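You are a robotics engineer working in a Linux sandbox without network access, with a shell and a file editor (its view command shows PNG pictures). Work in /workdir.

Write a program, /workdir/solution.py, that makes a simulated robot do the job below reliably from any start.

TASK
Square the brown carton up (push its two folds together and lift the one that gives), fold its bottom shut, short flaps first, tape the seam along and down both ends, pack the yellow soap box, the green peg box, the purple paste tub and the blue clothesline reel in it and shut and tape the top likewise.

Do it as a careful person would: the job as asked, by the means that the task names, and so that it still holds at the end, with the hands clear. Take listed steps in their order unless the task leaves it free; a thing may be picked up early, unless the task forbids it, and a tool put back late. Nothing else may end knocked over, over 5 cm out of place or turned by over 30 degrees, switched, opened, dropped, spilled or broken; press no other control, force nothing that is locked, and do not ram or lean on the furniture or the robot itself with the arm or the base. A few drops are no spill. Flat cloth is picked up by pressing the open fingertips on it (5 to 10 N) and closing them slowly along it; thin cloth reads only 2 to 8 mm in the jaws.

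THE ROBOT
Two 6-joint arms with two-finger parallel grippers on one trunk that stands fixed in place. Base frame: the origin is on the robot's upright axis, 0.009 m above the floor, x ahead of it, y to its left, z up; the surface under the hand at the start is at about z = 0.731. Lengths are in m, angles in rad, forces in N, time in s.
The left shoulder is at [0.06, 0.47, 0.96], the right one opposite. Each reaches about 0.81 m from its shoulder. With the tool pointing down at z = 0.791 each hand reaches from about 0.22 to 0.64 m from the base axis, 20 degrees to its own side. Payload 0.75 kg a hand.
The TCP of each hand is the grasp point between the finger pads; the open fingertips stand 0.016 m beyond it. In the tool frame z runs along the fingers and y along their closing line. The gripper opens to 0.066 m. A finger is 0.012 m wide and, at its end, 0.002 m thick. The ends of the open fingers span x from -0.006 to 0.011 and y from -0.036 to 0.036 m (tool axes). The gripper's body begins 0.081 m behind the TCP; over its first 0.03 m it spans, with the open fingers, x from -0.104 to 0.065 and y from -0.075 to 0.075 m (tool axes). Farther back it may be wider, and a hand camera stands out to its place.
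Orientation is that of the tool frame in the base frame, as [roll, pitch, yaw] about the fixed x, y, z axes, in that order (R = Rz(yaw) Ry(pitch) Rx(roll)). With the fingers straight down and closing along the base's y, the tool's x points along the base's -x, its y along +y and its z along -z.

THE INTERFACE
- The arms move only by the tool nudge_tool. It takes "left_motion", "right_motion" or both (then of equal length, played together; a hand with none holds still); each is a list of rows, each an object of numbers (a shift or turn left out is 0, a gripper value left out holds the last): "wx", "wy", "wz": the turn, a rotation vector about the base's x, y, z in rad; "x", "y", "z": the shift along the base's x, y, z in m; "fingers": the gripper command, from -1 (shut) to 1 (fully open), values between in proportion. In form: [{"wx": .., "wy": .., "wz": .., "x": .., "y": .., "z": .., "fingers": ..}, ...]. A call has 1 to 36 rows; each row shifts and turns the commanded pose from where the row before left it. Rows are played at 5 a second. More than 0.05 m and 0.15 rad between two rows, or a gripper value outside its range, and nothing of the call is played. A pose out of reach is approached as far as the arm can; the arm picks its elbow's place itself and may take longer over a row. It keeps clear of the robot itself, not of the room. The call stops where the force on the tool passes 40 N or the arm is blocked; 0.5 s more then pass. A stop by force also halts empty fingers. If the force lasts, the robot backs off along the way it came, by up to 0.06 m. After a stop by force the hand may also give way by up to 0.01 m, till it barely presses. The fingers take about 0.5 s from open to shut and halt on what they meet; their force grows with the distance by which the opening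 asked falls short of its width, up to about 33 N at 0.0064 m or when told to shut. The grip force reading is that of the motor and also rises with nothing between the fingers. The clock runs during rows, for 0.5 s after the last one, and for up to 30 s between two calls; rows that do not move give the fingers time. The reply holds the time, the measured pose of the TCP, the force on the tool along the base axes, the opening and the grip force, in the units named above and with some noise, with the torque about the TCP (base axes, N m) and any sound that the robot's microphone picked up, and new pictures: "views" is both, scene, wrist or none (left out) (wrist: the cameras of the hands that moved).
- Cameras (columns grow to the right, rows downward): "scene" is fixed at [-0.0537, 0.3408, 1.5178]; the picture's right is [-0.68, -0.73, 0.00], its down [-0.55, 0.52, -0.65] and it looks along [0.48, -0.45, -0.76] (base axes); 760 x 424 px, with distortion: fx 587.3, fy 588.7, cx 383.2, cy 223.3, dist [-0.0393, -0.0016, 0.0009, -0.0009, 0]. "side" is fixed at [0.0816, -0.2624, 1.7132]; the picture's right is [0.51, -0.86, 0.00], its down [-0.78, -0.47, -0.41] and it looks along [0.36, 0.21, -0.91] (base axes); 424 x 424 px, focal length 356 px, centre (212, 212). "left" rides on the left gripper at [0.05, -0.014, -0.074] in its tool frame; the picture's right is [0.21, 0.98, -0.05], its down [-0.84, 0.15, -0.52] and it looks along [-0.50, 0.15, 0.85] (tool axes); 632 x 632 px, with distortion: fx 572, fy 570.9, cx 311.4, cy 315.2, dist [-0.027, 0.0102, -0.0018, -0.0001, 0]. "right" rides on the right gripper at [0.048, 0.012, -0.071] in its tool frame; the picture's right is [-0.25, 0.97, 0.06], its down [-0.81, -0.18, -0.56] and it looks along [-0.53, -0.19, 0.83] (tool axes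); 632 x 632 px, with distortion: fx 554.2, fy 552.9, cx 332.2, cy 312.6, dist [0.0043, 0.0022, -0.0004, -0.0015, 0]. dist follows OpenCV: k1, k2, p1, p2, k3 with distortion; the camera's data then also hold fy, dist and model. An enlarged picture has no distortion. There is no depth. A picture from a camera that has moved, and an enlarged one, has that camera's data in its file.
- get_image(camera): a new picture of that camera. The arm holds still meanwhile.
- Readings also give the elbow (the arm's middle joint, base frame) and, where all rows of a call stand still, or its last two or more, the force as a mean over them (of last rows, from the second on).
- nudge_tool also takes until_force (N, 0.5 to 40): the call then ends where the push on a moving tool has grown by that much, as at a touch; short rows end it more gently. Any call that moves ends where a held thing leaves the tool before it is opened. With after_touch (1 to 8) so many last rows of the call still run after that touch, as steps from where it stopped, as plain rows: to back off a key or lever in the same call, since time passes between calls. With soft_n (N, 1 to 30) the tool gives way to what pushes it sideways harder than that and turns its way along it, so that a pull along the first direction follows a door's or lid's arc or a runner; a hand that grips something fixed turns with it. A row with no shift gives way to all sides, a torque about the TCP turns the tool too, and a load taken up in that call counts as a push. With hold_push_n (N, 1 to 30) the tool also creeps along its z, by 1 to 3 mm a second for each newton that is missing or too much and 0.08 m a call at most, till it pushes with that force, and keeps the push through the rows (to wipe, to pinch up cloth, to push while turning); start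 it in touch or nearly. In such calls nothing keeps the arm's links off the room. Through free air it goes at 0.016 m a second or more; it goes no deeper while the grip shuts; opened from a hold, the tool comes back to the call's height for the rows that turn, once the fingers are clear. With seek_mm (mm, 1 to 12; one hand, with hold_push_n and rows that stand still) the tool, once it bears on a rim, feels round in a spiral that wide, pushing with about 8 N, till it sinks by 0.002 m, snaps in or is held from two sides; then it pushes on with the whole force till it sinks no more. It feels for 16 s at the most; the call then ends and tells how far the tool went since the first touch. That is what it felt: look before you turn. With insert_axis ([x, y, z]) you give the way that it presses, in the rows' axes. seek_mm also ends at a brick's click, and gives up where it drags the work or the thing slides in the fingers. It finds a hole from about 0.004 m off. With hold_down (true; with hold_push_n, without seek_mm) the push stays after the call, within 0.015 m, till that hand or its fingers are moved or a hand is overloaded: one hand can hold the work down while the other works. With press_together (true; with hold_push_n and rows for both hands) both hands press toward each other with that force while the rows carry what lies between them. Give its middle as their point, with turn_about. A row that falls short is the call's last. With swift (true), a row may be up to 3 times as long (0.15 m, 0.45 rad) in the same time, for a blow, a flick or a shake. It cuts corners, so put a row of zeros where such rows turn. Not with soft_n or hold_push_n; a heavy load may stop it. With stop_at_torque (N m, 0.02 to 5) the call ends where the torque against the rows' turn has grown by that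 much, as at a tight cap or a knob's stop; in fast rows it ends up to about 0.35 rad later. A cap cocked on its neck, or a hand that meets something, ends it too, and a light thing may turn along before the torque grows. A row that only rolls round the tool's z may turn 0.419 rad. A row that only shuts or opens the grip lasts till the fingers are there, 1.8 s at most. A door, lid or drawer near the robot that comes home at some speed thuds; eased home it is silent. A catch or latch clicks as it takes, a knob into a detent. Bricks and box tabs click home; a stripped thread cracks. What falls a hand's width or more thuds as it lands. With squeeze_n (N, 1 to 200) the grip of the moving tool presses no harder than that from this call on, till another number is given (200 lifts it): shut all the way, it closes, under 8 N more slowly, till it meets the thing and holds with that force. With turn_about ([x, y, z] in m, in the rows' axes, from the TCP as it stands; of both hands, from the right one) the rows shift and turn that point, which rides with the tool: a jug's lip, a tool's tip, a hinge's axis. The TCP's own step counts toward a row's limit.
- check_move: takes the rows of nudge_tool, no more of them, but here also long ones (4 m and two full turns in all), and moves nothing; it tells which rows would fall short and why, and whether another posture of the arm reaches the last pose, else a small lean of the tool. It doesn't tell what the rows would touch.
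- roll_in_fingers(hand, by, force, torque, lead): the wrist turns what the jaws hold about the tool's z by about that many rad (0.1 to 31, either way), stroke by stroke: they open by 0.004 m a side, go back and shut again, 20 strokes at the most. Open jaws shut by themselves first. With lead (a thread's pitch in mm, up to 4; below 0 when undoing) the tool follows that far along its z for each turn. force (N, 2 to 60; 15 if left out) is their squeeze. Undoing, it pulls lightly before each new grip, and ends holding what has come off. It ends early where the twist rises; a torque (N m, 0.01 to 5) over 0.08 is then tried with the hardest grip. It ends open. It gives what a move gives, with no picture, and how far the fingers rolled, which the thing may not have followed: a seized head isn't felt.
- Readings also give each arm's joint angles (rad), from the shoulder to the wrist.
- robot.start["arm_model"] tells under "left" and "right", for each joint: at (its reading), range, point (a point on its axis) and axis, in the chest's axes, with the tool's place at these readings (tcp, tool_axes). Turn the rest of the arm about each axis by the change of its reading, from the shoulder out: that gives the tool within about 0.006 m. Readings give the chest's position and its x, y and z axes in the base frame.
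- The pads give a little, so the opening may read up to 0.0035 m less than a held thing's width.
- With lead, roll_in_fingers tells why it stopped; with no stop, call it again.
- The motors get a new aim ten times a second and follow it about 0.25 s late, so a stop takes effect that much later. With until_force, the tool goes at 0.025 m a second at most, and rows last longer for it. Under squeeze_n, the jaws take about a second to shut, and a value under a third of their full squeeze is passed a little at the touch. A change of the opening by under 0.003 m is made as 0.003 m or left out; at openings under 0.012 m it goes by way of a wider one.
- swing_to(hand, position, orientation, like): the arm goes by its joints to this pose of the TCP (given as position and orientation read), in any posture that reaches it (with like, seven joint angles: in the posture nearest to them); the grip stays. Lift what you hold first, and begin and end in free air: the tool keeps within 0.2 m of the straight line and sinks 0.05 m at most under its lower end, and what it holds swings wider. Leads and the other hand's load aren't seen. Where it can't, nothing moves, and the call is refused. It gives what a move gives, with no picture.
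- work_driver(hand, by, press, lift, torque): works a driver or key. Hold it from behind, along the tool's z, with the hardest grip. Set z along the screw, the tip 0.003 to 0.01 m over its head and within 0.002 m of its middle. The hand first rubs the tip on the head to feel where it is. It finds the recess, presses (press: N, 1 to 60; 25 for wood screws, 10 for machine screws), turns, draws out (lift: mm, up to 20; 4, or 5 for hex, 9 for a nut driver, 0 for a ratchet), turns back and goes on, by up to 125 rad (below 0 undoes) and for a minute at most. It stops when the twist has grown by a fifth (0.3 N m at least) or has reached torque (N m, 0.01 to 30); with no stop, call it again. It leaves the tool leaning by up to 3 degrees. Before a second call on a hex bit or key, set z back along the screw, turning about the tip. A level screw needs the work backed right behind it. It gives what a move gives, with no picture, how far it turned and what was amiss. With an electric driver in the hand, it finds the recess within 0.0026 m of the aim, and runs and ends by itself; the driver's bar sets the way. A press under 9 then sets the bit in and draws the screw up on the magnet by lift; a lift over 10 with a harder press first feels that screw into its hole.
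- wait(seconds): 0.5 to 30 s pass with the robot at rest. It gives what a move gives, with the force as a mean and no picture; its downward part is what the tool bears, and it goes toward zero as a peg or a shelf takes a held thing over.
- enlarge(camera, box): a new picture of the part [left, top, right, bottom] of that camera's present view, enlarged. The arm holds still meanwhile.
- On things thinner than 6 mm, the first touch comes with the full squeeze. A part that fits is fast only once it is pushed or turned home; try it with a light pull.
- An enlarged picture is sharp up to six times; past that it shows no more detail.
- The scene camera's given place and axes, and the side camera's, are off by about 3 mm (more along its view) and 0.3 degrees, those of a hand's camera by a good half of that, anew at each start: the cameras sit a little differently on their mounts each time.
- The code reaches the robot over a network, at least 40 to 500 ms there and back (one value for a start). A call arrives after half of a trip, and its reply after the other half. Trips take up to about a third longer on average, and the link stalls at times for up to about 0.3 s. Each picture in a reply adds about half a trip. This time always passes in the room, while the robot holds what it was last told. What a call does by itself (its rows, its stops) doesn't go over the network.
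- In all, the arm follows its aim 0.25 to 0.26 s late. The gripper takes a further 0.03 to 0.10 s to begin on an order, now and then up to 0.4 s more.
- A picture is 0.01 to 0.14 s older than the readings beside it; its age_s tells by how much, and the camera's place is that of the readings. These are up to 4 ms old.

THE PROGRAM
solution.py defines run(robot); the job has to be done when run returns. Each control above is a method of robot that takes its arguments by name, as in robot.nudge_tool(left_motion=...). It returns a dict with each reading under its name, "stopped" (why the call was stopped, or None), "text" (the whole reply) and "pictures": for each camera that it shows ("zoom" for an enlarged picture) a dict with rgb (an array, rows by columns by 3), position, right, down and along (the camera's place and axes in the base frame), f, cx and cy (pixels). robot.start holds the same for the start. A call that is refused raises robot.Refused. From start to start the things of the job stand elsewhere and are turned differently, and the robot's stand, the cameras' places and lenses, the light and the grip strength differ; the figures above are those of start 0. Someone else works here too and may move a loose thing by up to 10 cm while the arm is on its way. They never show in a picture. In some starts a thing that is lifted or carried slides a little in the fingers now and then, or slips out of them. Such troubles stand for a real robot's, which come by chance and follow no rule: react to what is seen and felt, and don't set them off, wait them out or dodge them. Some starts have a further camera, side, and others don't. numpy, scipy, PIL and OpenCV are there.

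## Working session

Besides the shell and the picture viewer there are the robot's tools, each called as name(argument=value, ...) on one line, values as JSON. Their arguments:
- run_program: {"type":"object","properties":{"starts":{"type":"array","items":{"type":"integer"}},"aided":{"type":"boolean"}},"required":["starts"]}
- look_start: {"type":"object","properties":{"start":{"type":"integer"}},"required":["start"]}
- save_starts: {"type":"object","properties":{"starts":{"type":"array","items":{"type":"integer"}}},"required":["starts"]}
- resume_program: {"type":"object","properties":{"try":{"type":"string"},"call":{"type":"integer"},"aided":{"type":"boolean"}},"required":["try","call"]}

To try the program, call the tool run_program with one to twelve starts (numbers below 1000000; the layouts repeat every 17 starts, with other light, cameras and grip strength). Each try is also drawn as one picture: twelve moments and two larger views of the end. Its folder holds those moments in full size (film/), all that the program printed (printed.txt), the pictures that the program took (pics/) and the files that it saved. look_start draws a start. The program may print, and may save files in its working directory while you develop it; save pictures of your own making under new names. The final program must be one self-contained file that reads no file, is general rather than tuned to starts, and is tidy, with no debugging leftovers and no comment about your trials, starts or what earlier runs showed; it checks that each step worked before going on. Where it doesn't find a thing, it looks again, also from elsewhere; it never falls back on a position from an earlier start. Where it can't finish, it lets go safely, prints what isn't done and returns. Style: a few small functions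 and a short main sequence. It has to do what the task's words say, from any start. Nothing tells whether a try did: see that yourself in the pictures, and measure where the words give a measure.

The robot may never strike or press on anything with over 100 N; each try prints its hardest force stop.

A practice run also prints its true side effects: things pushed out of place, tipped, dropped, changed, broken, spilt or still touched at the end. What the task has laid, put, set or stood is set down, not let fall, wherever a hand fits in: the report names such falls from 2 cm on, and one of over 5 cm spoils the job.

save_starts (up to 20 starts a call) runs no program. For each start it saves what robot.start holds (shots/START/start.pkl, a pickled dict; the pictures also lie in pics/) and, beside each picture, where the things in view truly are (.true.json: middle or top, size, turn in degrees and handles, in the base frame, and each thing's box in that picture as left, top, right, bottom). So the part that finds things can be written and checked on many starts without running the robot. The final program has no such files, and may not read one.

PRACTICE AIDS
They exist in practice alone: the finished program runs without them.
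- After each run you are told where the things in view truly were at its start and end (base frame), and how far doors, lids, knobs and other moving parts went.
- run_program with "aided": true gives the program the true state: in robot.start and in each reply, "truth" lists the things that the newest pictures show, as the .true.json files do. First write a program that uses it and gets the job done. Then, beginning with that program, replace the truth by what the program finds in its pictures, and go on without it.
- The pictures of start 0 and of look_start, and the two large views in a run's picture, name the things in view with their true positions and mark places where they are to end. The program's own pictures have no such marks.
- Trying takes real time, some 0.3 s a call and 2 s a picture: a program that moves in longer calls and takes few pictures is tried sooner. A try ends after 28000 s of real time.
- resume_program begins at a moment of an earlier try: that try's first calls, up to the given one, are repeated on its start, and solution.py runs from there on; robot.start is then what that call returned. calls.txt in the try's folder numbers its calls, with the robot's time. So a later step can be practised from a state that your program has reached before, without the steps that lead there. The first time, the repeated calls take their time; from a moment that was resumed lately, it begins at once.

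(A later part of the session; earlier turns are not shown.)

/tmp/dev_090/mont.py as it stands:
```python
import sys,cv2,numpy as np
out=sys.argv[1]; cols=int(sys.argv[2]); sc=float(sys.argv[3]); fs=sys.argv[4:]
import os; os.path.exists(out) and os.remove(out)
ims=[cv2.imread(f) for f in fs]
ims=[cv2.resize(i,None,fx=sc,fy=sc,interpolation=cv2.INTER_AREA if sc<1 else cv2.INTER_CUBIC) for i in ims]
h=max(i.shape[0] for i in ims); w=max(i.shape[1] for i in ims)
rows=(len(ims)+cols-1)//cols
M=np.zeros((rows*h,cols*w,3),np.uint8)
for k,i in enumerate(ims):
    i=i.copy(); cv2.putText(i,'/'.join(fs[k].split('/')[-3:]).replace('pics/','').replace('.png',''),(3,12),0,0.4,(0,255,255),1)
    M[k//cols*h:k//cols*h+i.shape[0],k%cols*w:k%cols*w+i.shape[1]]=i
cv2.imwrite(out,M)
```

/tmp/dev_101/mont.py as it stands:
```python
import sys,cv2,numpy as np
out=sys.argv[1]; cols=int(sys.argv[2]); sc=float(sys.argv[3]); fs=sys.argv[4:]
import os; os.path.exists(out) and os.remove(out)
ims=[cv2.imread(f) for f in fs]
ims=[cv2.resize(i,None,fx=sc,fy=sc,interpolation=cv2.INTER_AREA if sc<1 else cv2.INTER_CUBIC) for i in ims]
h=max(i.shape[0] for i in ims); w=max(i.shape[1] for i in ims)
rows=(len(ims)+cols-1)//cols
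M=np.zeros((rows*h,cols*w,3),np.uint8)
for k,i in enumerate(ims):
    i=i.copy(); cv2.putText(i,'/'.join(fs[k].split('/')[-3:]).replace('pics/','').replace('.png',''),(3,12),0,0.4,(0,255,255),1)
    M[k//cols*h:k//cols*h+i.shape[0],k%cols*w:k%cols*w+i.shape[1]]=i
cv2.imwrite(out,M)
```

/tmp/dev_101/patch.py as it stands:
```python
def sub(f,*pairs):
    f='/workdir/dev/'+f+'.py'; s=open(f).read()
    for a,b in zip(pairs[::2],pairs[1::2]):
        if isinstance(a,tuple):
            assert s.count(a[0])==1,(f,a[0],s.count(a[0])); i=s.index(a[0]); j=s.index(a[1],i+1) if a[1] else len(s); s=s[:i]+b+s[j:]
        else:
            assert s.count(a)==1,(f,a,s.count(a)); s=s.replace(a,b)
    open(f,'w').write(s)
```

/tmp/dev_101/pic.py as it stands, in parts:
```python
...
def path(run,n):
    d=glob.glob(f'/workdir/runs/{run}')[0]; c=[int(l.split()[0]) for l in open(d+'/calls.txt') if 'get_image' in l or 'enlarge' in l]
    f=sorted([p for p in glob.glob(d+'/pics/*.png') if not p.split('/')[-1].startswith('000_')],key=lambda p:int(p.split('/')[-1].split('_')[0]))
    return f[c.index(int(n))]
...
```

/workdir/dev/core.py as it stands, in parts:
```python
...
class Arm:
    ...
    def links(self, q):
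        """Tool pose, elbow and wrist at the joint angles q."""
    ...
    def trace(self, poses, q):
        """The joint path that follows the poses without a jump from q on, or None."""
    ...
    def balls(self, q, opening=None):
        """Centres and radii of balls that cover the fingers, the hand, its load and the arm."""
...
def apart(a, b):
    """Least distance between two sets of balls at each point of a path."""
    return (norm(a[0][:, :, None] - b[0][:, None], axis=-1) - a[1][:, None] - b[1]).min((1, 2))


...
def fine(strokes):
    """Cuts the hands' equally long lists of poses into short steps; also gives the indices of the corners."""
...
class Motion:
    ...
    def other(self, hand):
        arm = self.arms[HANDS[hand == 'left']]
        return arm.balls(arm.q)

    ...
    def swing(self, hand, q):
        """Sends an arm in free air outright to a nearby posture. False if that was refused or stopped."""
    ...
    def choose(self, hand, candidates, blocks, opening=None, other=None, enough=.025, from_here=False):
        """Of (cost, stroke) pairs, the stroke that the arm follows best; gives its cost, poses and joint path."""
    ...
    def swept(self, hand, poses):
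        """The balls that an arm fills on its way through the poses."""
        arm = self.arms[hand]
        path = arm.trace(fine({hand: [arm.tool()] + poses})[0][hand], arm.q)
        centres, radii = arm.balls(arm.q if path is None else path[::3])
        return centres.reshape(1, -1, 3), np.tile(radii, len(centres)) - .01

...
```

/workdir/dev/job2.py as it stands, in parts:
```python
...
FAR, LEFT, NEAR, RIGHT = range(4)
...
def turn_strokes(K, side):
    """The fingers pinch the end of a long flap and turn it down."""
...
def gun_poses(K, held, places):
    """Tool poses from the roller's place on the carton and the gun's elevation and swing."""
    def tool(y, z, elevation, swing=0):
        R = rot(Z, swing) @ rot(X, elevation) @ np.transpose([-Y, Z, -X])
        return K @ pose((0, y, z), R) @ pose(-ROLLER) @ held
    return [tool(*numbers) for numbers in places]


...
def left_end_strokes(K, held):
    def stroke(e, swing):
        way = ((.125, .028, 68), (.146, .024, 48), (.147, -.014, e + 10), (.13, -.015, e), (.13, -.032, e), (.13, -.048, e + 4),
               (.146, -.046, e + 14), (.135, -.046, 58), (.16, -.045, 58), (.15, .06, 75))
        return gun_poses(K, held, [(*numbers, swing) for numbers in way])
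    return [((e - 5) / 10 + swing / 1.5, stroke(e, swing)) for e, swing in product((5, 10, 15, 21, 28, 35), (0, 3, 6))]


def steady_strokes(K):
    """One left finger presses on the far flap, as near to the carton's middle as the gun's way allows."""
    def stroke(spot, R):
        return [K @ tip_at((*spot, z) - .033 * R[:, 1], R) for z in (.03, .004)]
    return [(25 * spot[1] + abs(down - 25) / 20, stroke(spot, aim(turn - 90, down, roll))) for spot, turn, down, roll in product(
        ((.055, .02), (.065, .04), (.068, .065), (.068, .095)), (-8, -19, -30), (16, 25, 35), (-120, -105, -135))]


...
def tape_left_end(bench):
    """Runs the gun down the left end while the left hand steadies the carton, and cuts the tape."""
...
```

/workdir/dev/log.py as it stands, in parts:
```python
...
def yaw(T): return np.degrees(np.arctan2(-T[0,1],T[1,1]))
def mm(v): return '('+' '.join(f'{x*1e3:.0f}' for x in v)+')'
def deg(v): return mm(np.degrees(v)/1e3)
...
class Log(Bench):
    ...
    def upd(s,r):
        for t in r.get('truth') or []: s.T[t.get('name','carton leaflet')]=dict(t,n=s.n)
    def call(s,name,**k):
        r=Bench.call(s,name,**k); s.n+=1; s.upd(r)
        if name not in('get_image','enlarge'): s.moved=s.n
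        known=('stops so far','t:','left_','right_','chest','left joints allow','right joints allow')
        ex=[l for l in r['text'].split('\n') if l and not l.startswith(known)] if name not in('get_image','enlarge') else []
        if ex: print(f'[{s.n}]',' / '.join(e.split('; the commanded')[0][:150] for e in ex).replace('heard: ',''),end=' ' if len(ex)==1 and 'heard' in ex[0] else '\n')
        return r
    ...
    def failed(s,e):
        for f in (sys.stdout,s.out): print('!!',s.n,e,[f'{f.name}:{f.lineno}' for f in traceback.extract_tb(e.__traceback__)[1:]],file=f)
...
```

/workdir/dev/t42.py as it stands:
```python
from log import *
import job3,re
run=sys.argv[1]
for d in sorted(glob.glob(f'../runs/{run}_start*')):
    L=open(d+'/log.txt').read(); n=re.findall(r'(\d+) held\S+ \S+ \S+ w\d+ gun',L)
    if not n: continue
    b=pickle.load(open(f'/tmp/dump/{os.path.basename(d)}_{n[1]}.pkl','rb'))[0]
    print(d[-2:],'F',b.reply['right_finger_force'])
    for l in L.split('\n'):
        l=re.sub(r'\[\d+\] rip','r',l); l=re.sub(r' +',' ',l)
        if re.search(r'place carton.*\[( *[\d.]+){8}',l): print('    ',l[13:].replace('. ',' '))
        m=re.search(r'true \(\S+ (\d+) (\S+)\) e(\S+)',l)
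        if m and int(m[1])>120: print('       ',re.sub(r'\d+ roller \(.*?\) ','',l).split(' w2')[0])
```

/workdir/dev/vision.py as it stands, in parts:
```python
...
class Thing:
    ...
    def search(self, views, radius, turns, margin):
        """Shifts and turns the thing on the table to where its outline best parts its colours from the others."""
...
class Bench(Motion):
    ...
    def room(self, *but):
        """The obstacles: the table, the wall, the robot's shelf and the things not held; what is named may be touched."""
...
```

```bash
cd /workdir/dev && python3 t42.py 117 | cut -c1-150 | grep -v "\] [0-9]* [0-9.]* \["
```

```text
04 F 20.9
        [417] snap, rip 4N-7t6 4N-8t13 5N-6t16 6N-3t16 5N-4t16 5N-4t16 true (-18 137 -39) e22 sw-8 ln-0 a30 tw-14 rl-10
        r 4N-4t4 4N-4t8 4N-3t10 r 5N-1t10 6N-2t10 true (-2 135 -38) e15 sw-1 ln3 a37 tw-8 rl-3
        4N-9t6 3N-10t10 3N-11t13 r 5N-10t14 r 5N-11t14 5N-11t15 true (-12 135 -44) e35 sw-2 ln1 a34 tw-11 rl-8
05 F 19.8
        r 4N-2t4 r 4N-0t5 4N-0t6 true (-14 137 -51) e19 sw-7 ln3 a29 tw-6 rl-2
        3N-5t5 3N-4t8 4N-6t11 4N-7t13 r 5N-7t14 5N-6t14 5N-10t16 5N-8t16 true (-20 136 -44) e38 sw-4 ln2 a31 tw-13 rl-8
        3N-3t4 3N-3t8 4N-4t11 r 4N-7t14 5N-7t16 5N-5t16 true (-23 135 -48) e39 sw-5 ln2 a31 tw-14 rl-8
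06 F 32.4
      [ 328 -206.] -3 2.6 [0 0.7 0.1]
        4N1t0 r 4N5t0 4N5t0 r 4N4t0 true (2 135 -46) e25 sw-5 ln-1 a34 tw-0 rl0
        r 5N-2t0 5N-2t0 r, snap, rip 5N-3t1 true (-5 136 -52) e32 sw-0 ln2 a31 tw-1 rl0
11 F 26.6
        r 4N-1t1 4N1t1 r 4N1t2 true (-6 134 -52) e25 sw-1 ln4 a33 tw-2 rl-0
        4N-6t4 4N-3t5 r 4N-4t8 4N-3t10 4N-3t11 5N-5t13 5N-5t15 5N-6t16 5N-5t16 true (-31 136 -36) e39 sw-10 ln4 a27 tw-13 rl-7
45 F 30.0
        r 6N-3t0 r 5N-2t0 r 5N-2t0 true (-2 137 -49) e8 sw0 ln3 a32 tw-1 rl-0
        r 5N-5t1 5N-4t1 r, snap, rip 4N-4t3 true (-7 135 -56) e33 sw-1 ln2 a29 tw-3 rl-1
46 F 30.5
        r 6N-3t0 r 5N-2t0 r 5N-2t0 true (3 136 -53) e20 sw-4 ln0 a32 tw-2 rl-0
        r 5N-3t1 5N-2t1 r, snap, rip 4N-2t2 true (-2 135 -54) e34 sw1 ln1 a32 tw-4 rl1
47 F 32.7
        r 7N-6t2 5N-5t2 r 5N-5t2 true (2 136 -54) e14 sw2 ln-1 a32 tw-3 rl-3
        r 4N0t1 4N0t1 r, snap, rip 4N2t1 true (-3 135 -55) e33 sw2 ln1 a31 tw-2 rl0
48 F 32.6
        r 4N1t1 3N3t1 r 3N3t1 true (-1 137 -56) e35 sw-3 ln1 a31 tw-4 rl-1
        r 6N-5t1 r 5N-4t1 r, snap, rip 5N-4t1 true (-4 136 -50) e32 sw0 ln2 a29 tw-2 rl0
49 F 20.0
      [ 284 -248.] -4 6.0 [2.5 1.6 0 ]
        3N-7t6 3N-8t10 3N-2t10 3N3t10 3N8t10 3N14t10 3N15t13 3N17t14 2N22t14 true (-14 141 -45) e33 sw-26 ln4 a30 tw-12 rl-6
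50 F 21.0
        4N-5t6 [389] snap, rip 3N-4t11 4N-6t15 5N-5t16 5N-4t16 r 5N-4t16 true (-10 137 -52) e14 sw-6 ln-1 a19 tw-15 rl-5
        4N-12t9 3N-10t12 3N-5t12 3N1t12 4N5t12 3N11t12 3N17t12 2N18t12 3N17t12 true (-12 141 -46) e32 sw-24 ln4 a36 tw-10 rl-6
51 F 32.8
        r 4N0t0 4N1t0 r 4N1t0 true (0 137 -51) e18 sw-7 ln1 a30 tw0 rl-1
        r 4N-4t2 5N-2t2 r, snap, rip 4N-3t5 true (-10 136 -57) e41 sw-4 ln0 a30 tw-5 rl-3
```

```bash
cd /workdir && sed -n 274,308p dev/vision.py; cat dev/t44.py; ls runs/117_start49/look4[0-3]* runs/117_start1005/look[78]*
```

```text
def gun_shape():
    """The origin is amid the handle, x runs toward the roller, and z is up as the gun lies."""
    handle = np.vstack([cuboid((-x, -y, -z), (x + .009, y, z)) for x, y, z in (.0575, .0075, .0135) + .003 * np.eye(3)])
    strip = np.array([(x, y, z) for x, y in ((.173, .052), (.224, -.04)) for z in (-.0245, .0245)])
    tape = [cylinder(*ROLL[:2], .0547, -.0245, .0245), strip, cylinder(*ROLLER[:2], .0125, -.0245, .0245)]
    return {'red': [handle, *(cylinder(*ROLL[:2], .0365, z, z + .001) for z in (-.0255, .0245))], 'red orange yellow': [handle] + tape}


def board_shape(length, width):
    return {'brown orange yellow green blue purple': [cuboid((-length / 2, -width / 2, 0), (length / 2, width / 2, .012))]}


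def leaflet_shape():
    return {'grey brown orange': [np.array([(x, y, z) for x, z in ((0, 0), (.145, .265), (.193, 0)) for y in (-.21, .21)])]}


def box_shape(colour, length, width, height):
    return {colour: [cuboid((-length / 2, -width / 2, 0), (length / 2, width / 2, height))]}


def round_shape(colour, width, height, *lies):
    drum = cylinder(0, 0, width / 2, 0, height)
    return {colour: [drum[:, (0, 2, 1)] + (0, -height / 2, width / 2) if lies else drum]}


GOODS = {'soap box': (partial(box_shape, 'yellow'), (.09, .05, .034)),
         'peg box': (partial(box_shape, 'green'), (.1, .052, .038)),
         'clothesline reel': (partial(round_shape, 'blue'), (.054, .037)),
         'paste tub': (partial(round_shape, 'purple'), (.05, .038))}
SCREENS = {'gun': [block(pose(), (.052, -.022, -.029), (.155, .039, -.026)),
                   block(pose((.153, .039, 0), rot(Z, -41)), (0, -.014, -.029), (.11, 0, -.026)),
                   block(pose((.153, .039, 0), rot(Z, -41)), (-.01, -.05, -.029), (.065, 0, -.026)),
                   block(pose(), (.088, -.012, -.022), (.162, .062, .022))]}
ROLL, ROLLER = vec(.1265, .026, 0), vec(.234, -.033, 0)
from log import *
import job3,re
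for d in sorted(sum([glob.glob(f'../runs/{r}_start*') for r in sys.argv[1:]],[])):
    last=None
    for l in open(d+'/log.txt'):
        m=re.search(r'(\d+) held\S+ \S+ \S+ w\d+ gun',l)
        if m: last=m[1]
        m=re.search(r'true \((\S+) (\d+) (\S+)\) e(\S+).* a(\d+) tw(\S+)',l)
        if m and int(m[2])>120:
            b=pickle.load(open(f'/tmp/dump/{os.path.basename(d)}_{last}.pkl','rb'))[0]; H=b.things['gun'].grip
            tip=place(H,.016*Z); ts=re.findall(r'(\d+)N\S*t(\d+)',l)
            print(d[-2:],last,'F',round(b.reply['right_finger_force']),'tip',mm(tip),f'a{np.degrees(np.arctan2(H[0,2],-H[2,2])):.0f}->{m[5]} e{m[4]} x{m[1]} tw{m[6]}',*[f'{a}:{t}' for a,t in ts])
runs/117_start1005/look713.jpg
runs/117_start1005/look716.jpg
runs/117_start1005/look722.jpg
runs/117_start1005/look732.jpg
runs/117_start1005/look737.jpg
runs/117_start1005/look739.jpg
runs/117_start1005/look751.jpg
runs/117_start1005/look754.jpg
runs/117_start1005/look766.jpg
runs/117_start1005/look769.jpg
runs/117_start1005/look781.jpg
runs/117_start1005/look783.jpg
runs/117_start1005/look79.jpg
runs/117_start1005/look805.jpg
runs/117_start1005/look810.jpg
runs/117_start1005/look818.jpg
runs/117_start1005/look824.jpg
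runs/117_start1005/look832.jpg
runs/117_start1005/look84.jpg
runs/117_start1005/look840.jpg
runs/117_start1005/look850.jpg
runs/117_start1005/look858.jpg
runs/117_start1005/look866.jpg
runs/117_start1005/look872.jpg
runs/117_start1005/look875.jpg
runs/117_start1005/look886.jpg
runs/117_start1005/look891.jpg
runs/117_start49/look402.jpg
runs/117_start49/look426.jpg
runs/117_start49/look430.jpg
runs/117_start49/look439.jpg
```

```bash
cd /workdir
cat > dev/exp.py <<'E'
"""experiment from a dump"""
from log import *
import log,job3
from job3 import *
def load(robot,name):
    Log.out=sys.stdout; sys.stdout=open('log.txt','w',1)
    b=pickle.load(open(f'/tmp/dump/{name}.pkl','rb'))[0]; b.first=pickle.load(open(glob.glob(f"/workdir/runs/*_{name.split('_')[1]}/st/*.pkl")[0],'rb'))[1].first
    b.robot,b.reply=robot,robot.start; b.upd(robot.start)
    if 'left_position' not in robot.start: b.call('wait',seconds=.5)
    return b
E
cat > solution.py <<'E'
import sys; sys.path.insert(0,'/workdir/dev')
from exp import *
def run(robot):
    b=load(robot,'117_start49_402'); log.VERB=3
    tape_left_end(b)
E
dev/l 117_start55 130 235 | cut -c1-140
```

```text
134 carton q0.96 (357 -179)29 err (-4 1 2) r(1 0 0) 0/-1 0/2 0/1 0/0 0/0
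141 carton q0.99 (370 -174)30 err (-3 3 2) r(0 0 0) -2/-2 1/0 2/1 2/0 1/0
== 141 done: standing it bottom up
145 carton q0.98 (370 -174)30 err (-3 3 2) r(0 0 0) -2/-2 1/0 2/1 2/0 1/0
reach 4.0
164 short (374 -179 873) y32 t(0 0) -1 1 94 -3 96 lag (-1 2 -4) (0 -4 0)
172 carton q0.95 (370 -177)32 err (-3 2 0) r(0 0 0) 0/-1 1/1 96/96 -3/-3 56/57
[185] stopped in row 2 (right hand): the held thing left the tool
191 deep (372 -177 873) y32 t(0 0) 1 1 100 -1 157 lag (-1 -1 4) (1 0 3)
201 carton q0.90 (368 -175)32 err (-4 2 2) r(0 0 0) 1/1 2/1 95/101 -1/-1 95/96
[216] stopped in row 2 (right hand): the force on the tool passed its limit at 40 N (the readings are from after the stop)
231 carton q0.31 (368 -175)32 err (-3 15 -10) r(6 -8 -9) 1/0 0/-1 90/88 80/52 95/96
!! 231 the carton is not as expected ['fold_shut:106', 'see_carton:18', 'look:87', 'look:525']
```

resume_program(try="117_start49", call=403, aided=true)

```text
start 49: the program crashed; ended at 721 s after 7 calls; force stops 0; side effects: parcel gun is still touched; picture: runs/118_start49/film.png
truly, at the start (base frame, m): brown carton middle [0.375, -0.163, 0.741], turned -93.0 degrees; yellow soap box middle [0.276, 0.077, 0.768], turned 104.0 degrees; brown carton inside top [0.33, -0.161, 0.828], turned -93.0 degrees; green peg box middle [0.362, 0.127, 0.77], turned -40.0 degrees; purple paste tub middle [0.457, 0.09, 0.77], turned 47.0 degrees; blue clothesline reel middle [0.4, 0.178, 0.771], turned -71.0 degrees; brown carton left bottom flap middle [0.287, -0.124, 0.748], turned to 0.0 degrees (shut 90.0, open 0.0); brown carton front bottom flap middle [0.281, -0.159, 0.741], turned to 0.0 degrees (shut 90.0, open 0.0); brown carton left wall middle [0.377, -0.128, 0.748], turned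 to 2.0 degrees (shut 90.0, open 0.0); goods board middle [0.36, 0.12, 0.746], turned -68.0 degrees; brown carton back bottom flap middle [0.273, -0.328, 0.751], turned to 0.0 degrees (shut 90.0, open 0.0); brown carton back wall middle [0.366, -0.333, 0.751], turned to 178.0 degrees (shut 90.0, open 0.0); brown carton left top flap middle [0.467, -0.133, 0.748], turned to 0.0 degrees (shut 90.0, open 0.0); brown carton front top flap middle [0.469, -0.168, 0.741], turned to 0.0 degrees (shut 90.0, open 0.0); brown carton back top flap middle [0.46, -0.338, 0.751], turned to 0.0 degrees (shut 90.0, open 0.0)
truly, at the end (base frame, m): brown carton middle [0.263, -0.251, 0.876], turned -73.0 degrees; yellow soap box middle [0.276, 0.077, 0.768], turned 104.0 degrees; brown carton inside top [0.346, -0.226, 0.921], turned -73.0 degrees; green peg box middle [0.362, 0.127, 0.77], turned -40.0 degrees; purple paste tub middle [0.457, 0.09, 0.77], turned 47.0 degrees; blue clothesline reel middle [0.4, 0.178, 0.771], turned -71.0 degrees; red tape gun middle [0.282, -0.001, 1.1], turned -74.0 degrees; brown carton left bottom flap middle [0.323, -0.155, 0.923], turned to 90.0 degrees (shut 90.0, open 0.0); brown carton left wall middle [0.312, -0.113, 0.876], turned to 87.7 degrees (shut 90.0, open 0.0); brown carton back bottom flap middle [0.389, -0.22, 0.926], turned to 90.3 degrees (shut 90.0, open 0.0); brown carton back wall middle [0.431, -0.208, 0.876], turned to 92.3 degrees (shut 90.0, open 0.0); brown carton left top flap middle [0.312, -0.113, 0.786], turned to 0.0 degrees (shut 90.0, open 0.0); brown carton front bottom flap middle [0.304, -0.239, 0.926], turned to 90.2 degrees (shut 90.0, open 0.0); goods board middle [0.36, 0.12, 0.746], turned -68.0 degrees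; brown carton back top flap middle [0.431, -0.208, 0.782], turned to 0.1 degrees (shut 90.0, open 0.0); brown carton right bottom flap middle [0.371, -0.304, 0.92], turned to 93.0 degrees (shut 90.0, open 0.0)
truly, parts that move: brown carton left bottom flap turns from 90 (shut) to 0 (open) degrees: 0 at the start, 0 to 99.6 on the way, 90 at the end; brown carton front bottom flap turns from 90 (shut) to 0 (open) degrees: 0 at the start, 0 to 90.3 on the way, 90.2 at the end; brown carton left wall turns from 90 (shut) to 0 (open) degrees: 2 at the start, 2 to 131.7 on the way, 87.7 at the end; brown carton back bottom flap turns from 90 (shut) to 0 (open) degrees: 0 at the start, -10 to 90.3 on the way, 90.3 at the end; brown carton back wall turns from 90 (shut) to 0 (open) degrees: 178 at the start, 48.3 to 178 on the way, 92.3 at the end; brown carton left top flap turns from 90 (shut) to 0 (open) degrees: 0 at the start, 0 to 0 on the way, 0 at the end; brown carton front top flap turns from 90 (shut) to 0 (open) degrees: 0 at the start, 0 to 2.6 on the way, 1.9 at the end; brown carton back top flap turns from 90 (shut) to 0 (open) degrees: 0 at the start, -0.7 to 1 on the way, 0.1 at the end
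Traceback (most recent call last):
  File "solution.py", line 5, in run
    tape_left_end(b)
    ~~~~~~~~~~~~~^^^
  File "/workdir/dev/job2.py", line 403, in tape_left_end
    bench.follow(dict(right=end[2:3] * 2), 2, .05)
    ~~~~~~~~~~~~^^^^^^^^^^^^^^^^^^^^^^^^^^^^^^^^^^
  File "/workdir/dev/core.py", line 373, in follow
    if not self.move({hand: [s[min(i, len(s) - 1)]] for hand, s in strokes.items()}, speed, push=push, **options):
           ~~~~~~~~~^^^^^^^^^^^^^^^^^^^^^^^^^^^^^^^^^^^^^^^^^^^^^^^^^^^^^^^^^^^^^^^^^^^^^^^^^^^^^^^^^^^^^^^^^^^^^
  File "/workdir/dev/core.py", line 345, in move
    raise Failed('a pose is out of reach')
core.Failed: a pose is out of reach
```

```bash
cd /workdir && dev/l 118 | cut -c1-200; sed -n 400,425p runs/117_start49/calls.txt | cut -c1-120
```

```text
405 held(46 -3 -10)a37 w22 gun q0.81 (264 29)-165 err (-4 -4 -2)(-5 -2 -6)
408 carton q0.97 (340 -233)15 err (-7 -4 -1) r(0 0 -1) -1/-2 89/90 90/90 86/90 93/93
[409] right hand out of reach, approached as far as the arm can: row 4 (row 4: the arm is stretched; short by 0.009 m and 0.035 rad)
400 709.9 s enlarge
401 710.1 s enlarge
402 710.4 s get_image
403 714.9 s nudge_tool
404 717.0 s nudge_tool
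405 717.8 s nudge_tool
406 725.5 s nudge_tool
407 726.7 s nudge_tool
408 729.0 s nudge_tool
409 730.4 s nudge_tool
410 731.7 s nudge_tool
411 732.7 s nudge_tool
412 733.6 s nudge_tool
413 734.4 s nudge_tool
414 735.4 s nudge_tool
415 736.2 s nudge_tool
416 737.5 s nudge_tool
417 738.5 s nudge_tool
418 738.6 s get_image
419 738.9 s get_image
420 741.0 s nudge_tool
421 743.2 s nudge_tool
422 746.1 s nudge_tool
423 750.9 s nudge_tool
424 751.1 s enlarge
425 751.3 s enlarge
```

```bash
cd /workdir && for s in 39 44; do dev/l 115_start$s 230 810 | grep -E "roller \([-0-9]+ 1[0-4][0-9] |!!|tint" | sed -E 's/tint( [0-9]+){13}/tint/; s/[0-9]+ roller \([^)]*\)//; s/ w2.*//' | cut -c1-130 | awk '/^tint/{t=$0;next}{if(t)print t; t="";print}END{print t}'; done
```

```text
r 6N2t0 r 5N3t0 r 6N2t0 r 5N3t0 r 5N3t0     true (2 101 14) e90 sw-2 ln0 a31 tw0 rl-3
r 5N-1t0 6N-7t5 6N-2t3 7N-11t10 6N-0t5     true (-9 131 9) e-7 sw-1 ln10 a28 tw6 rl3
tint 62 63 62 63 63 66 78 72 72 113 25 3
!! 387 the tape has a gap ['tape_bottom:551', 'tape:454']
tint 63 64 62 61 64 66 75 72 71 116 30 5
r 5N-4t1 r 6N-3t1 r 6N-3t1     true (-5 135 -50) e19 sw-2 ln1 a31 tw-2 rl-1
!! 480 the gun does not lie in its place ['tape_bottom:551', 'tape:452', 'put_gun:324', 'lay_gun:317']
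tint 59 60 60 62 61 64 51 50 55 104 105 111
!! 539 the gun does not lie in its place ['tape_bottom:551', 'tape:452', 'put_gun:324', 'lay_gun:317']
tint 59 58 58 61 62 59 50 50 54 102 106 107
r 5N4t0 r 5N3t0 r 5N4t0 5N4t0 5N4t0 [369] snap, rip 8N4t0     true (1 108 14) e91 sw1 ln0 a29 tw0 rl-2
r 7N-9t2 r 6N-6t2 r 6N-6t2     true (-11 136 -48) e18 sw0 ln3 a25 tw-3 rl-1
tint 47 34 19 0 7 45 64 63 65 63 61 62
!! 442 the tape has a gap ['tape_bottom:551', 'tape:454']
tint 47 32 22 1 10 45 61 61 65 63 62 62
r 5N3t0 r 5N3t0 r 5N3t0 5N3t0 5N4t0 [560] snap, rip 8N4t0     true (0 107 14) e91 sw3 ln0 a29 tw0 rl0
r 7N-8t1 r 6N-7t1 6N-7t1     true (-4 137 -47) e18 sw1 ln3 a28 tw-1 rl-1
tint 46 33 25 7 7 49 64 65 66 64 63 62
!! 633 the tape has a gap ['tape_bottom:551', 'tape:454']
tint 47 31 17 0 4 45 64 63 67 64 63 62
r 6N2t0 r 6N2t0 r 5N2t0 r 5N2t0 r 6N2t0     true (-6 103 15) e90 sw2 ln1 a28 tw-1 rl-1
r 7N-6t0 r 6N-6t0 6N-6t0     true (-2 136 -45) e12 sw2 ln3 a28 tw0 rl0
tint 46 46 45 45 44 42 50 54 58 61 60 60
```

resume_program(try="117_start49", call=402, aided=true)

```text
start 49: the program ran to its end; ended at 767 s after 84 calls; force stops 0; side effects: parcel gun is still touched; picture: runs/119_start49/film.png
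truly, at the start (base frame, m): brown carton middle [0.375, -0.163, 0.741], turned -93.0 degrees; yellow soap box middle [0.276, 0.077, 0.768], turned 104.0 degrees; brown carton inside top [0.33, -0.161, 0.828], turned -93.0 degrees; green peg box middle [0.362, 0.127, 0.77], turned -40.0 degrees; purple paste tub middle [0.457, 0.09, 0.77], turned 47.0 degrees; blue clothesline reel middle [0.4, 0.178, 0.771], turned -71.0 degrees; brown carton left bottom flap middle [0.287, -0.124, 0.748], turned to 0.0 degrees (shut 90.0, open 0.0); brown carton front bottom flap middle [0.281, -0.159, 0.741], turned to 0.0 degrees (shut 90.0, open 0.0); brown carton left wall middle [0.377, -0.128, 0.748], turned to 2.0 degrees (shut 90.0, open 0.0); goods board middle [0.36, 0.12, 0.746], turned -68.0 degrees; brown carton back bottom flap middle [0.273, -0.328, 0.751], turned to 0.0 degrees (shut 90.0, open 0.0); brown carton back wall middle [0.366, -0.333, 0.751], turned to 178.0 degrees (shut 90.0, open 0.0); brown carton left top flap middle [0.467, -0.133, 0.748], turned to 0.0 degrees (shut 90.0, open 0.0); brown carton front top flap middle [0.469, -0.168, 0.741], turned to 0.0 degrees (shut 90.0, open 0.0); brown carton back top flap middle [0.46, -0.338, 0.751], turned to 0.0 degrees (shut 90.0, open 0.0)
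truly, at the end (base frame, m): brown carton middle [0.261, -0.252, 0.876], turned -73.0 degrees; yellow soap box middle [0.276, 0.077, 0.768], turned 104.0 degrees; brown carton inside top [0.344, -0.227, 0.921], turned -73.0 degrees; green peg box middle [0.362, 0.127, 0.77], turned -40.0 degrees; purple paste tub middle [0.457, 0.09, 0.77], turned 47.0 degrees; blue clothesline reel middle [0.4, 0.178, 0.771], turned -71.0 degrees; red tape gun middle [0.311, -0.1, 1.128], turned -44.0 degrees; brown carton left bottom flap middle [0.321, -0.155, 0.923], turned to 89.9 degrees (shut 90.0, open 0.0); brown carton left wall middle [0.31, -0.114, 0.876], turned to 87.8 degrees (shut 90.0, open 0.0); brown carton front bottom flap middle [0.302, -0.24, 0.926], turned to 90.2 degrees (shut 90.0, open 0.0); brown carton back bottom flap middle [0.388, -0.221, 0.926], turned to 90.2 degrees (shut 90.0, open 0.0); brown carton back wall middle [0.429, -0.208, 0.876], turned to 92.2 degrees (shut 90.0, open 0.0); carton leaflet middle [0.694, -0.122, 0.872], turned -87.0 degrees; goods board middle [0.36, 0.12, 0.746], turned -68.0 degrees; brown carton right bottom flap middle [0.369, -0.305, 0.921], turned to 92.9 degrees (shut 90.0, open 0.0); brown carton left top flap middle [0.31, -0.114, 0.786], turned to 0.0 degrees (shut 90.0, open 0.0)
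truly, parts that move: brown carton left bottom flap turns from 90 (shut) to 0 (open) degrees: 0 at the start, 0 to 99.6 on the way, 89.9 at the end; brown carton front bottom flap turns from 90 (shut) to 0 (open) degrees: 0 at the start, 0 to 90.3 on the way, 90.2 at the end; brown carton left wall turns from 90 (shut) to 0 (open) degrees: 2 at the start, 2 to 131.7 on the way, 87.8 at the end; brown carton back bottom flap turns from 90 (shut) to 0 (open) degrees: 0 at the start, -10 to 90.3 on the way, 90.2 at the end; brown carton back wall turns from 90 (shut) to 0 (open) degrees: 178 at the start, 48.3 to 178 on the way, 92.2 at the end; brown carton left top flap turns from 90 (shut) to 0 (open) degrees: 0 at the start, 0 to 0 on the way, 0 at the end; brown carton front top flap turns from 90 (shut) to 0 (open) degrees: 0 at the start, 0 to 2.6 on the way, 1.9 at the end; brown carton back top flap turns from 90 (shut) to 0 (open) degrees: 0 at the start, -1.2 to 1 on the way, -1.1 at the end
```

```bash
cd /workdir && dev/l 119 | grep -v " al" | cut -c1-150; ls runs/119*/g*.jpg | xargs -n1 basename | xargs
```

```text
406 held(47 -1 -9)a36 w22 gun q0.72 (315 -173)-165 err (-5 -2 -3)(-7 -2 -4)
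409 carton q0.95 (340 -233)15 err (-6 -4 -2) r(0 0 -1) -2/-2 89/90 90/90 86/90 93/93
413 roller (-4 145 -13) true (2 142 -9) e38 sw-1 ln0 a37 tw0 rl0 w21.8 F[2.  1.3 1.9]
gaps [0.015] [0.045]
420 roller (-4 145 -13) true (2 141 -9) e38 sw-1 ln0 a37 tw1 rl0 w21.8 F[1.8 1.1 0.7]
gaps [0.014] [0.045]
427 roller (-4 145 -13) true (2 141 -9) e38 sw-1 ln0 a37 tw1 rl0 w21.8 F[1.8 1.1 0.7]
gaps [0.015] [0.045]
431 go left 68 of 108 1.6 (-50 52 45 -61 45 -62)
434 roller (-4 145 -13) true (1 142 -9) e38 sw-1 ln0 a37 tw0 rl0 w21.8 F[1.9 1.2 0.6]
gaps [0.016] [0.045]
441 roller (-1 145 -13) true (3 143 -9) e38 sw-1 ln0 a37 tw0 rl0 w21.8 F[1.9 1.2 0.6]
gaps [0.016] [0.045]
448 roller (-1 124 -17) true (2 134 -30) e34 sw-3 ln-1 a36 tw-6 rl-2 w23.4 F[ 0.5 -2.3  2.5]
gaps [0.009] [0.045]
3N-6t6    455 roller (-4 120 -3) true (-3 135 -24) e32 sw-3 ln1 a35 tw-9 rl-4 w24.4 F[ 1.2 -2.1  1.7]
gaps [0.004] [0.045]
3N-8t10 r    462 roller (-5 117 7) true (-7 136 -20) e31 sw-4 ln1 a34 tw-11 rl-7 w25.1 F[ 1.4 -3.1  1.4]
gaps [0.005] [0.045]
4N-9t13    469 roller (-4 116 -2) true (-9 134 -32) e29 sw-4 ln1 a33 tw-12 rl-8 w25.7 F[ 0.6 -5.1 0.5]
gaps [0.01] [0.045]
5N-11t16 r    476 roller (-6 114 -18) true (-13 135 -50) e31 sw-4 ln2 a33 tw-13 rl-9 w26.1 F[ 1.6 -6.2 -1.6]
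gaps [0.015] [0.045]
6N-10t16    482 roller (-6 114 -18) true (-13 135 -51) e32 sw-4 ln2 a33 tw-13 rl-9 w26.1 F[ 1.6 -6.2 -1.6]
[486] snap 
g417.jpg g424.jpg g431.jpg g438.jpg g445.jpg g452.jpg g459.jpg g466.jpg g473.jpg g480.jpg
```

```bash
cd /workdir/dev && cat > p.py <<'E'
from patch import sub
sub('job2', '''the gun's elevation and swing."""
    def tool(y, z, elevation, swing=0):
        R = rot(Z, swing) @ rot(X, elevation)''', '''the gun's elevation, swing and lean."""
    def tool(y, z, elevation, swing=0, lean=0):
        R = rot(Z, swing) @ rot(Y, lean) @ rot(X, elevation)''')
E
python3 p.py; ./l 117_start1005 700 812 | cut -c1-110 | grep -E "held|carton|==" | tail -8; cat > t46.py <<'E'
from log import *
import job3; from job3 import *
b=pickle.load(open(f'/tmp/dump/{sys.argv[1]}.pkl','rb'))[0]
K=b.things['carton'].T; held=b.H; a=b.arms['right']; L=b.arms['left']
print(mm(K[:3,3]),round(yaw(K)),b.table)
for lean in (0,10,20,30):
  for e in (5,15,25,35):
    P=gun_poses(K,held,[(.147,-.01,e+10,0,lean),(.13,-.012,e,0,lean),(.13,-.032,e,0,lean),(.13,-.046,e+4,0,lean)])
    path=a.trace(fine(dict(r=[a.tool()]+P))[0]['r'],a.q)
    if path is None: print(lean,e,'-'); continue
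    n=len(fine(dict(r=P))[0]['r']); path=path[-n:]
    c,r=a.balls(path); other=(c.reshape(1,-1,3),np.tile(r,len(c))-.01)
    S=steady_strokes(K); g=[]
    for i in range(0,len(S),27):
        cost,s,p=b.choose('left',[(0,x[1]) for x in S[i:i+27]],b.room('carton'),.066,other,.05)
        g.append(np.nan if p is None else gap(L.balls(p,.066),b.room('carton'),other).min())
    print(lean,e,'reach',round(norm(a.links(path)[2]-a.shoulder,axis=1).max()*1e3),'room',round(gap(a.balls(path),b.room('carton',*GOODS)).min()*1e3),'q5',round(np.degrees(np.abs(path[:,4]).min())),'steady',mm(g))
E
```

```text
751 carton q0.83 (357 -247)9 err (-2 -1 1) r(0 0 0) 2/2 90/90 90/90 91/90 95/93
754 held(45 1 -5)a38 w22 gun q0.72 (384 -427)-170 err (-2 0 0)(-1 4 -2)
766 carton q0.98 (358 -247)10 err (-1 -1 0) r(0 0 1) 1/2 89/90 90/90 91/90 95/93
769 held(44 0 -5)a37 w22 gun q0.78 (369 -307)-173 err (-2 1 -1)(0 0 -1)
781 held(42 2 -6)a36 w22 gun q0.76 (345 -175)-167 err (-2 1 -3)(-3 6 -4)
783 carton q0.99 (358 -247)10 err (-2 0 0) r(0 0 1) 1/2 87/90 90/90 87/90 95/93
805 held(38 1 -7)a39 w23 gun q0.81 (324 -75)-172 err (-2 1 -2)(-1 4 -3)
[806] snap    810 held(39 -1 -10)a50 w22 gun q0.86 (433 -544)-14 err (-4 -2 0)(-4 -4 2)
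```

```bash
cd /workdir/dev && grep -n "lean=0" job2.py; python3 t46.py 117_start1005_783
```

```text
146:    def tool(y, z, elevation, swing=0, lean=0):
(358 -247 851) 10 0.7487690926450096
0 5 -
0 15 -
0 25 reach 595 room 43 q5 101 steady (nan -35 -18 4)
0 35 reach 570 room 43 q5 95 steady (nan -23 -5 18)
10 5 -
10 15 -
10 25 -
10 35 reach 586 room 45 q5 94 steady (nan -41 -28 -5)
20 5 -
20 15 -
20 25 -
20 35 -
30 5 -
30 15 -
30 25 -
30 35 -
```

```bash
cd /workdir/dev && cat > t47.py <<'E'
from log import *
import job3,re; from job3 import *
for d in sorted(sum([glob.glob(f'../runs/{r}_start*') for r in sys.argv[1:]],[])):
    L=open(d+'/log.txt').read().split('\n'); last=None
    for i,l in enumerate(L):
        m=re.search(r'(\d+) look carton',l)
        if m: last=m[1]
        m=re.search(r'true \((\S+) (\d+) (\S+)\) e(\S+).* a(\d+) tw(\S+)',l)
        if m and int(m[2])>120:
            b=pickle.load(open(f'/tmp/dump/{os.path.basename(d)}_{last}.pkl','rb'))[0]; K=b.things['carton'].T; H=b.H
            S=left_end_strokes(K,H); c,end,p=b.choose('right',S,b.room('carton'),enough=.01,from_here=True); j=[k for k,x in enumerate(S) if x[1] is end][0]
            a=b.arms['right']; a.q=a.trace(fine(dict(r=[a.tool()]+end[:3]))[0]['r'],a.q)[-1]; other=b.swept('right',end[3:7])
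            S=steady_strokes(K); c2,s,p=b.choose('left',S,b.room('carton'),.066,other,.02); k=[k for k,x in enumerate(S) if x[1] is s][0]
            nx=next((re.search(r'look carton \S+ \((\S+) (\S+)\)(\S+)',x) for x in L[i:] if 'look carton' in x),None)
            print(d[-4:],last,'F',round(b.reply['right_finger_force']),mm(K[:3,3]-b.table*Z),round(yaw(K)),f'a{np.degrees(np.arctan2(H[0,2],-H[2,2])):.0f}','e',(5,10,15,21,28,35)[j//3],'sw',j%3*3,f'c{c:.1f}','spot',k//27,k%27,f'gap{gap(b.arms["left"].balls(p,.066),[],other).min()*1e3:.0f}','turned',int(nx[3])-round(yaw(K)))
E
python3 t47.py 117
```

```text
1004 408 F 21 (363 -243 189) 16 a36 e 21 sw 0 c2.0 spot 3 14 gap20 turned 3
1004 592 F 20 (369 -246 187) 18 a36 e 15 sw 0 c1.0 spot 2 11 gap22 turned 3
1004 1086 F 21 (344 -248 103) 7 a36 e 35 sw 0 c3.0 spot 3 9 gap10 turned 0
1005 295 F 20 (347 -239 186) 17 a34 e 15 sw 0 c1.3 spot 2 9 gap21 turned 3
1005 783 F 20 (358 -247 103) 10 a36 e 35 sw 0 c3.0 spot 3 9 gap18 turned -1
1005 951 F 20 (358 -247 102) 10 a36 e 35 sw 0 c3.0 spot 3 9 gap18 turned -1
1006 340 F 33 (348 -241 188) 16 a34 e 21 sw 0 c1.6 spot 2 9 gap21 turned 3
1006 900 F 32 (350 -247 104) 8 a32 e 28 sw 0 c2.3 spot 3 9 gap11 turned 1
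1011 341 F 27 (344 -245 186) 15 a35 e 21 sw 0 c1.7 spot 2 11 gap20 turned 0
1011 827 F 26 (347 -249 102) 7 a38 e 35 sw 0 c3.3 spot 3 9 gap11 turned 0
rt45 334 F 29 (369 -266 186) 19 a31 e 5 sw 0 c0.0 spot 3 13 gap24 turned 1
rt45 1096 F 29 (371 -249 101) 8 a30 e 28 sw 0 c2.3 spot 3 2 gap-7 turned 1
rt46 491 F 30 (342 -245 188) 15 a32 e 15 sw 0 c1.0 spot 2 9 gap21 turned 4
rt46 950 F 30 (333 -260 102) 13 a32 e 28 sw 0 c2.3 spot 3 12 gap22 turned 0
rt47 619 F 33 (315 -223 187) 22 a30 e 10 sw 0 c0.5 spot 0 13 gap28 turned 0
rt47 1160 F 33 (350 -249 102) 9 a30 e 28 sw 0 c2.3 spot 3 11 gap17 turned 2
rt48 322 F 33 (367 -226 189) 16 a32 e 28 sw 0 c2.7 spot 2 9 gap22 turned 2
rt48 867 F 32 (359 -250 105) 7 a29 e 28 sw 0 c2.3 spot 3 2 gap-9 turned 0
rt49 402 F 20 (340 -233 187) 15 a35 e 28 sw 0 c2.3 spot 2 14 gap19 turned 22
rt50 381 F 20 (340 -233 186) 16 a22 e 10 sw 0 c0.5 spot 3 22 gap21 turned 2
rt50 581 F 21 (345 -238 186) 18 a40 e 28 sw 0 c2.3 spot 2 14 gap20 turned 21
rt51 357 F 32 (336 -235 189) 16 a31 e 15 sw 0 c1.0 spot 2 14 gap21 turned 6
rt51 941 F 33 (350 -247 104) 7 a33 e 35 sw 0 c3.0 spot 3 0 gap3 turned 0
```

```bash
cd /workdir && dev/l 117_start55 0 301 | grep -E "place|^2[3-9]" | cut -c1-130; python3 dev/mont.py /tmp/m.png 1 0.8 runs/117_start55/look231.jpg runs/117_start55/look273.jpg; cd dev; python3 - <<'E'
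from log import *
import job3; from job3 import *
b=pickle.load(open('/tmp/dump/117_start55_201.pkl','rb'))[0]; K=b.things['carton'].T; a=b.arms['right']
for i,c in enumerate(turn_strokes(K,-1)):
    t,s,p=b.choose('right',[c],b.room('carton'),.04,None,.01)
    if p is not None:
        r=norm(a.links(p)[2]-a.shoulder,axis=1); print(i,round(t,1),mm([r.min(),r.max()]),deg(p[0]),deg(p[-8]),round(gap(a.balls(p,.04),b.room('carton')).min()*1e3),round(apart(a.balls(p,.04),b.other('right')).min()*1e3))
E
```

```text
place carton [ 395. -195.] 23 3.5 [0.  0.9 0. ]
place carton [ 370. -170.] 30 11.4 [0.  0.6 0.  0.  0.  1.  0.1 0.  1.9 0.9 6.1 0.1 0. ]
231 carton q0.31 (368 -175)32 err (-3 15 -10) r(6 -8 -9) 1/0 0/-1 90/88 80/52 95/96
245 carton q0.33 (368 -175)32 err (-7 12 -6) r(5 -7 -9) 1/0 0/-1 90/87 80/43 95/96
259 carton q0.41 (368 -175)32 err (-7 11 -7) r(5 -7 -9) 1/0 0/-1 90/87 80/38 95/96
273 carton q0.35 (368 -175)32 err (-7 11 -8) r(6 -8 -9) 1/0 0/-1 90/86 80/33 95/96
287 carton q0.63 (364 -198)46 err (-2 5 -1) r(-1 1 0) 4/2 2/-1 91/80 97/27 95/96
299 carton q0.62 (363 -198)46 err (-2 5 -2) r(-1 1 0) 4/2 2/-1 91/80 101/27 94/96
!! 299 there is no place for the carton ['fold_shut:94', 'keep_in_reach:611', 'carry_carton:582', 'best_place:406']
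2 2.9 (406 487) (-7 30 99 62 120 -137) (3 41 92 69 111 -63) 45 139
3 2.8 (406 487) (-7 30 99 62 120 43) (3 41 92 69 111 117) 45 139
4 2.8 (409 519) (-7 25 98 57 115 -135) (5 44 83 63 117 -60) 45 139
5 2.7 (409 519) (-7 25 98 57 115 45) (5 44 83 63 117 120) 45 139
```

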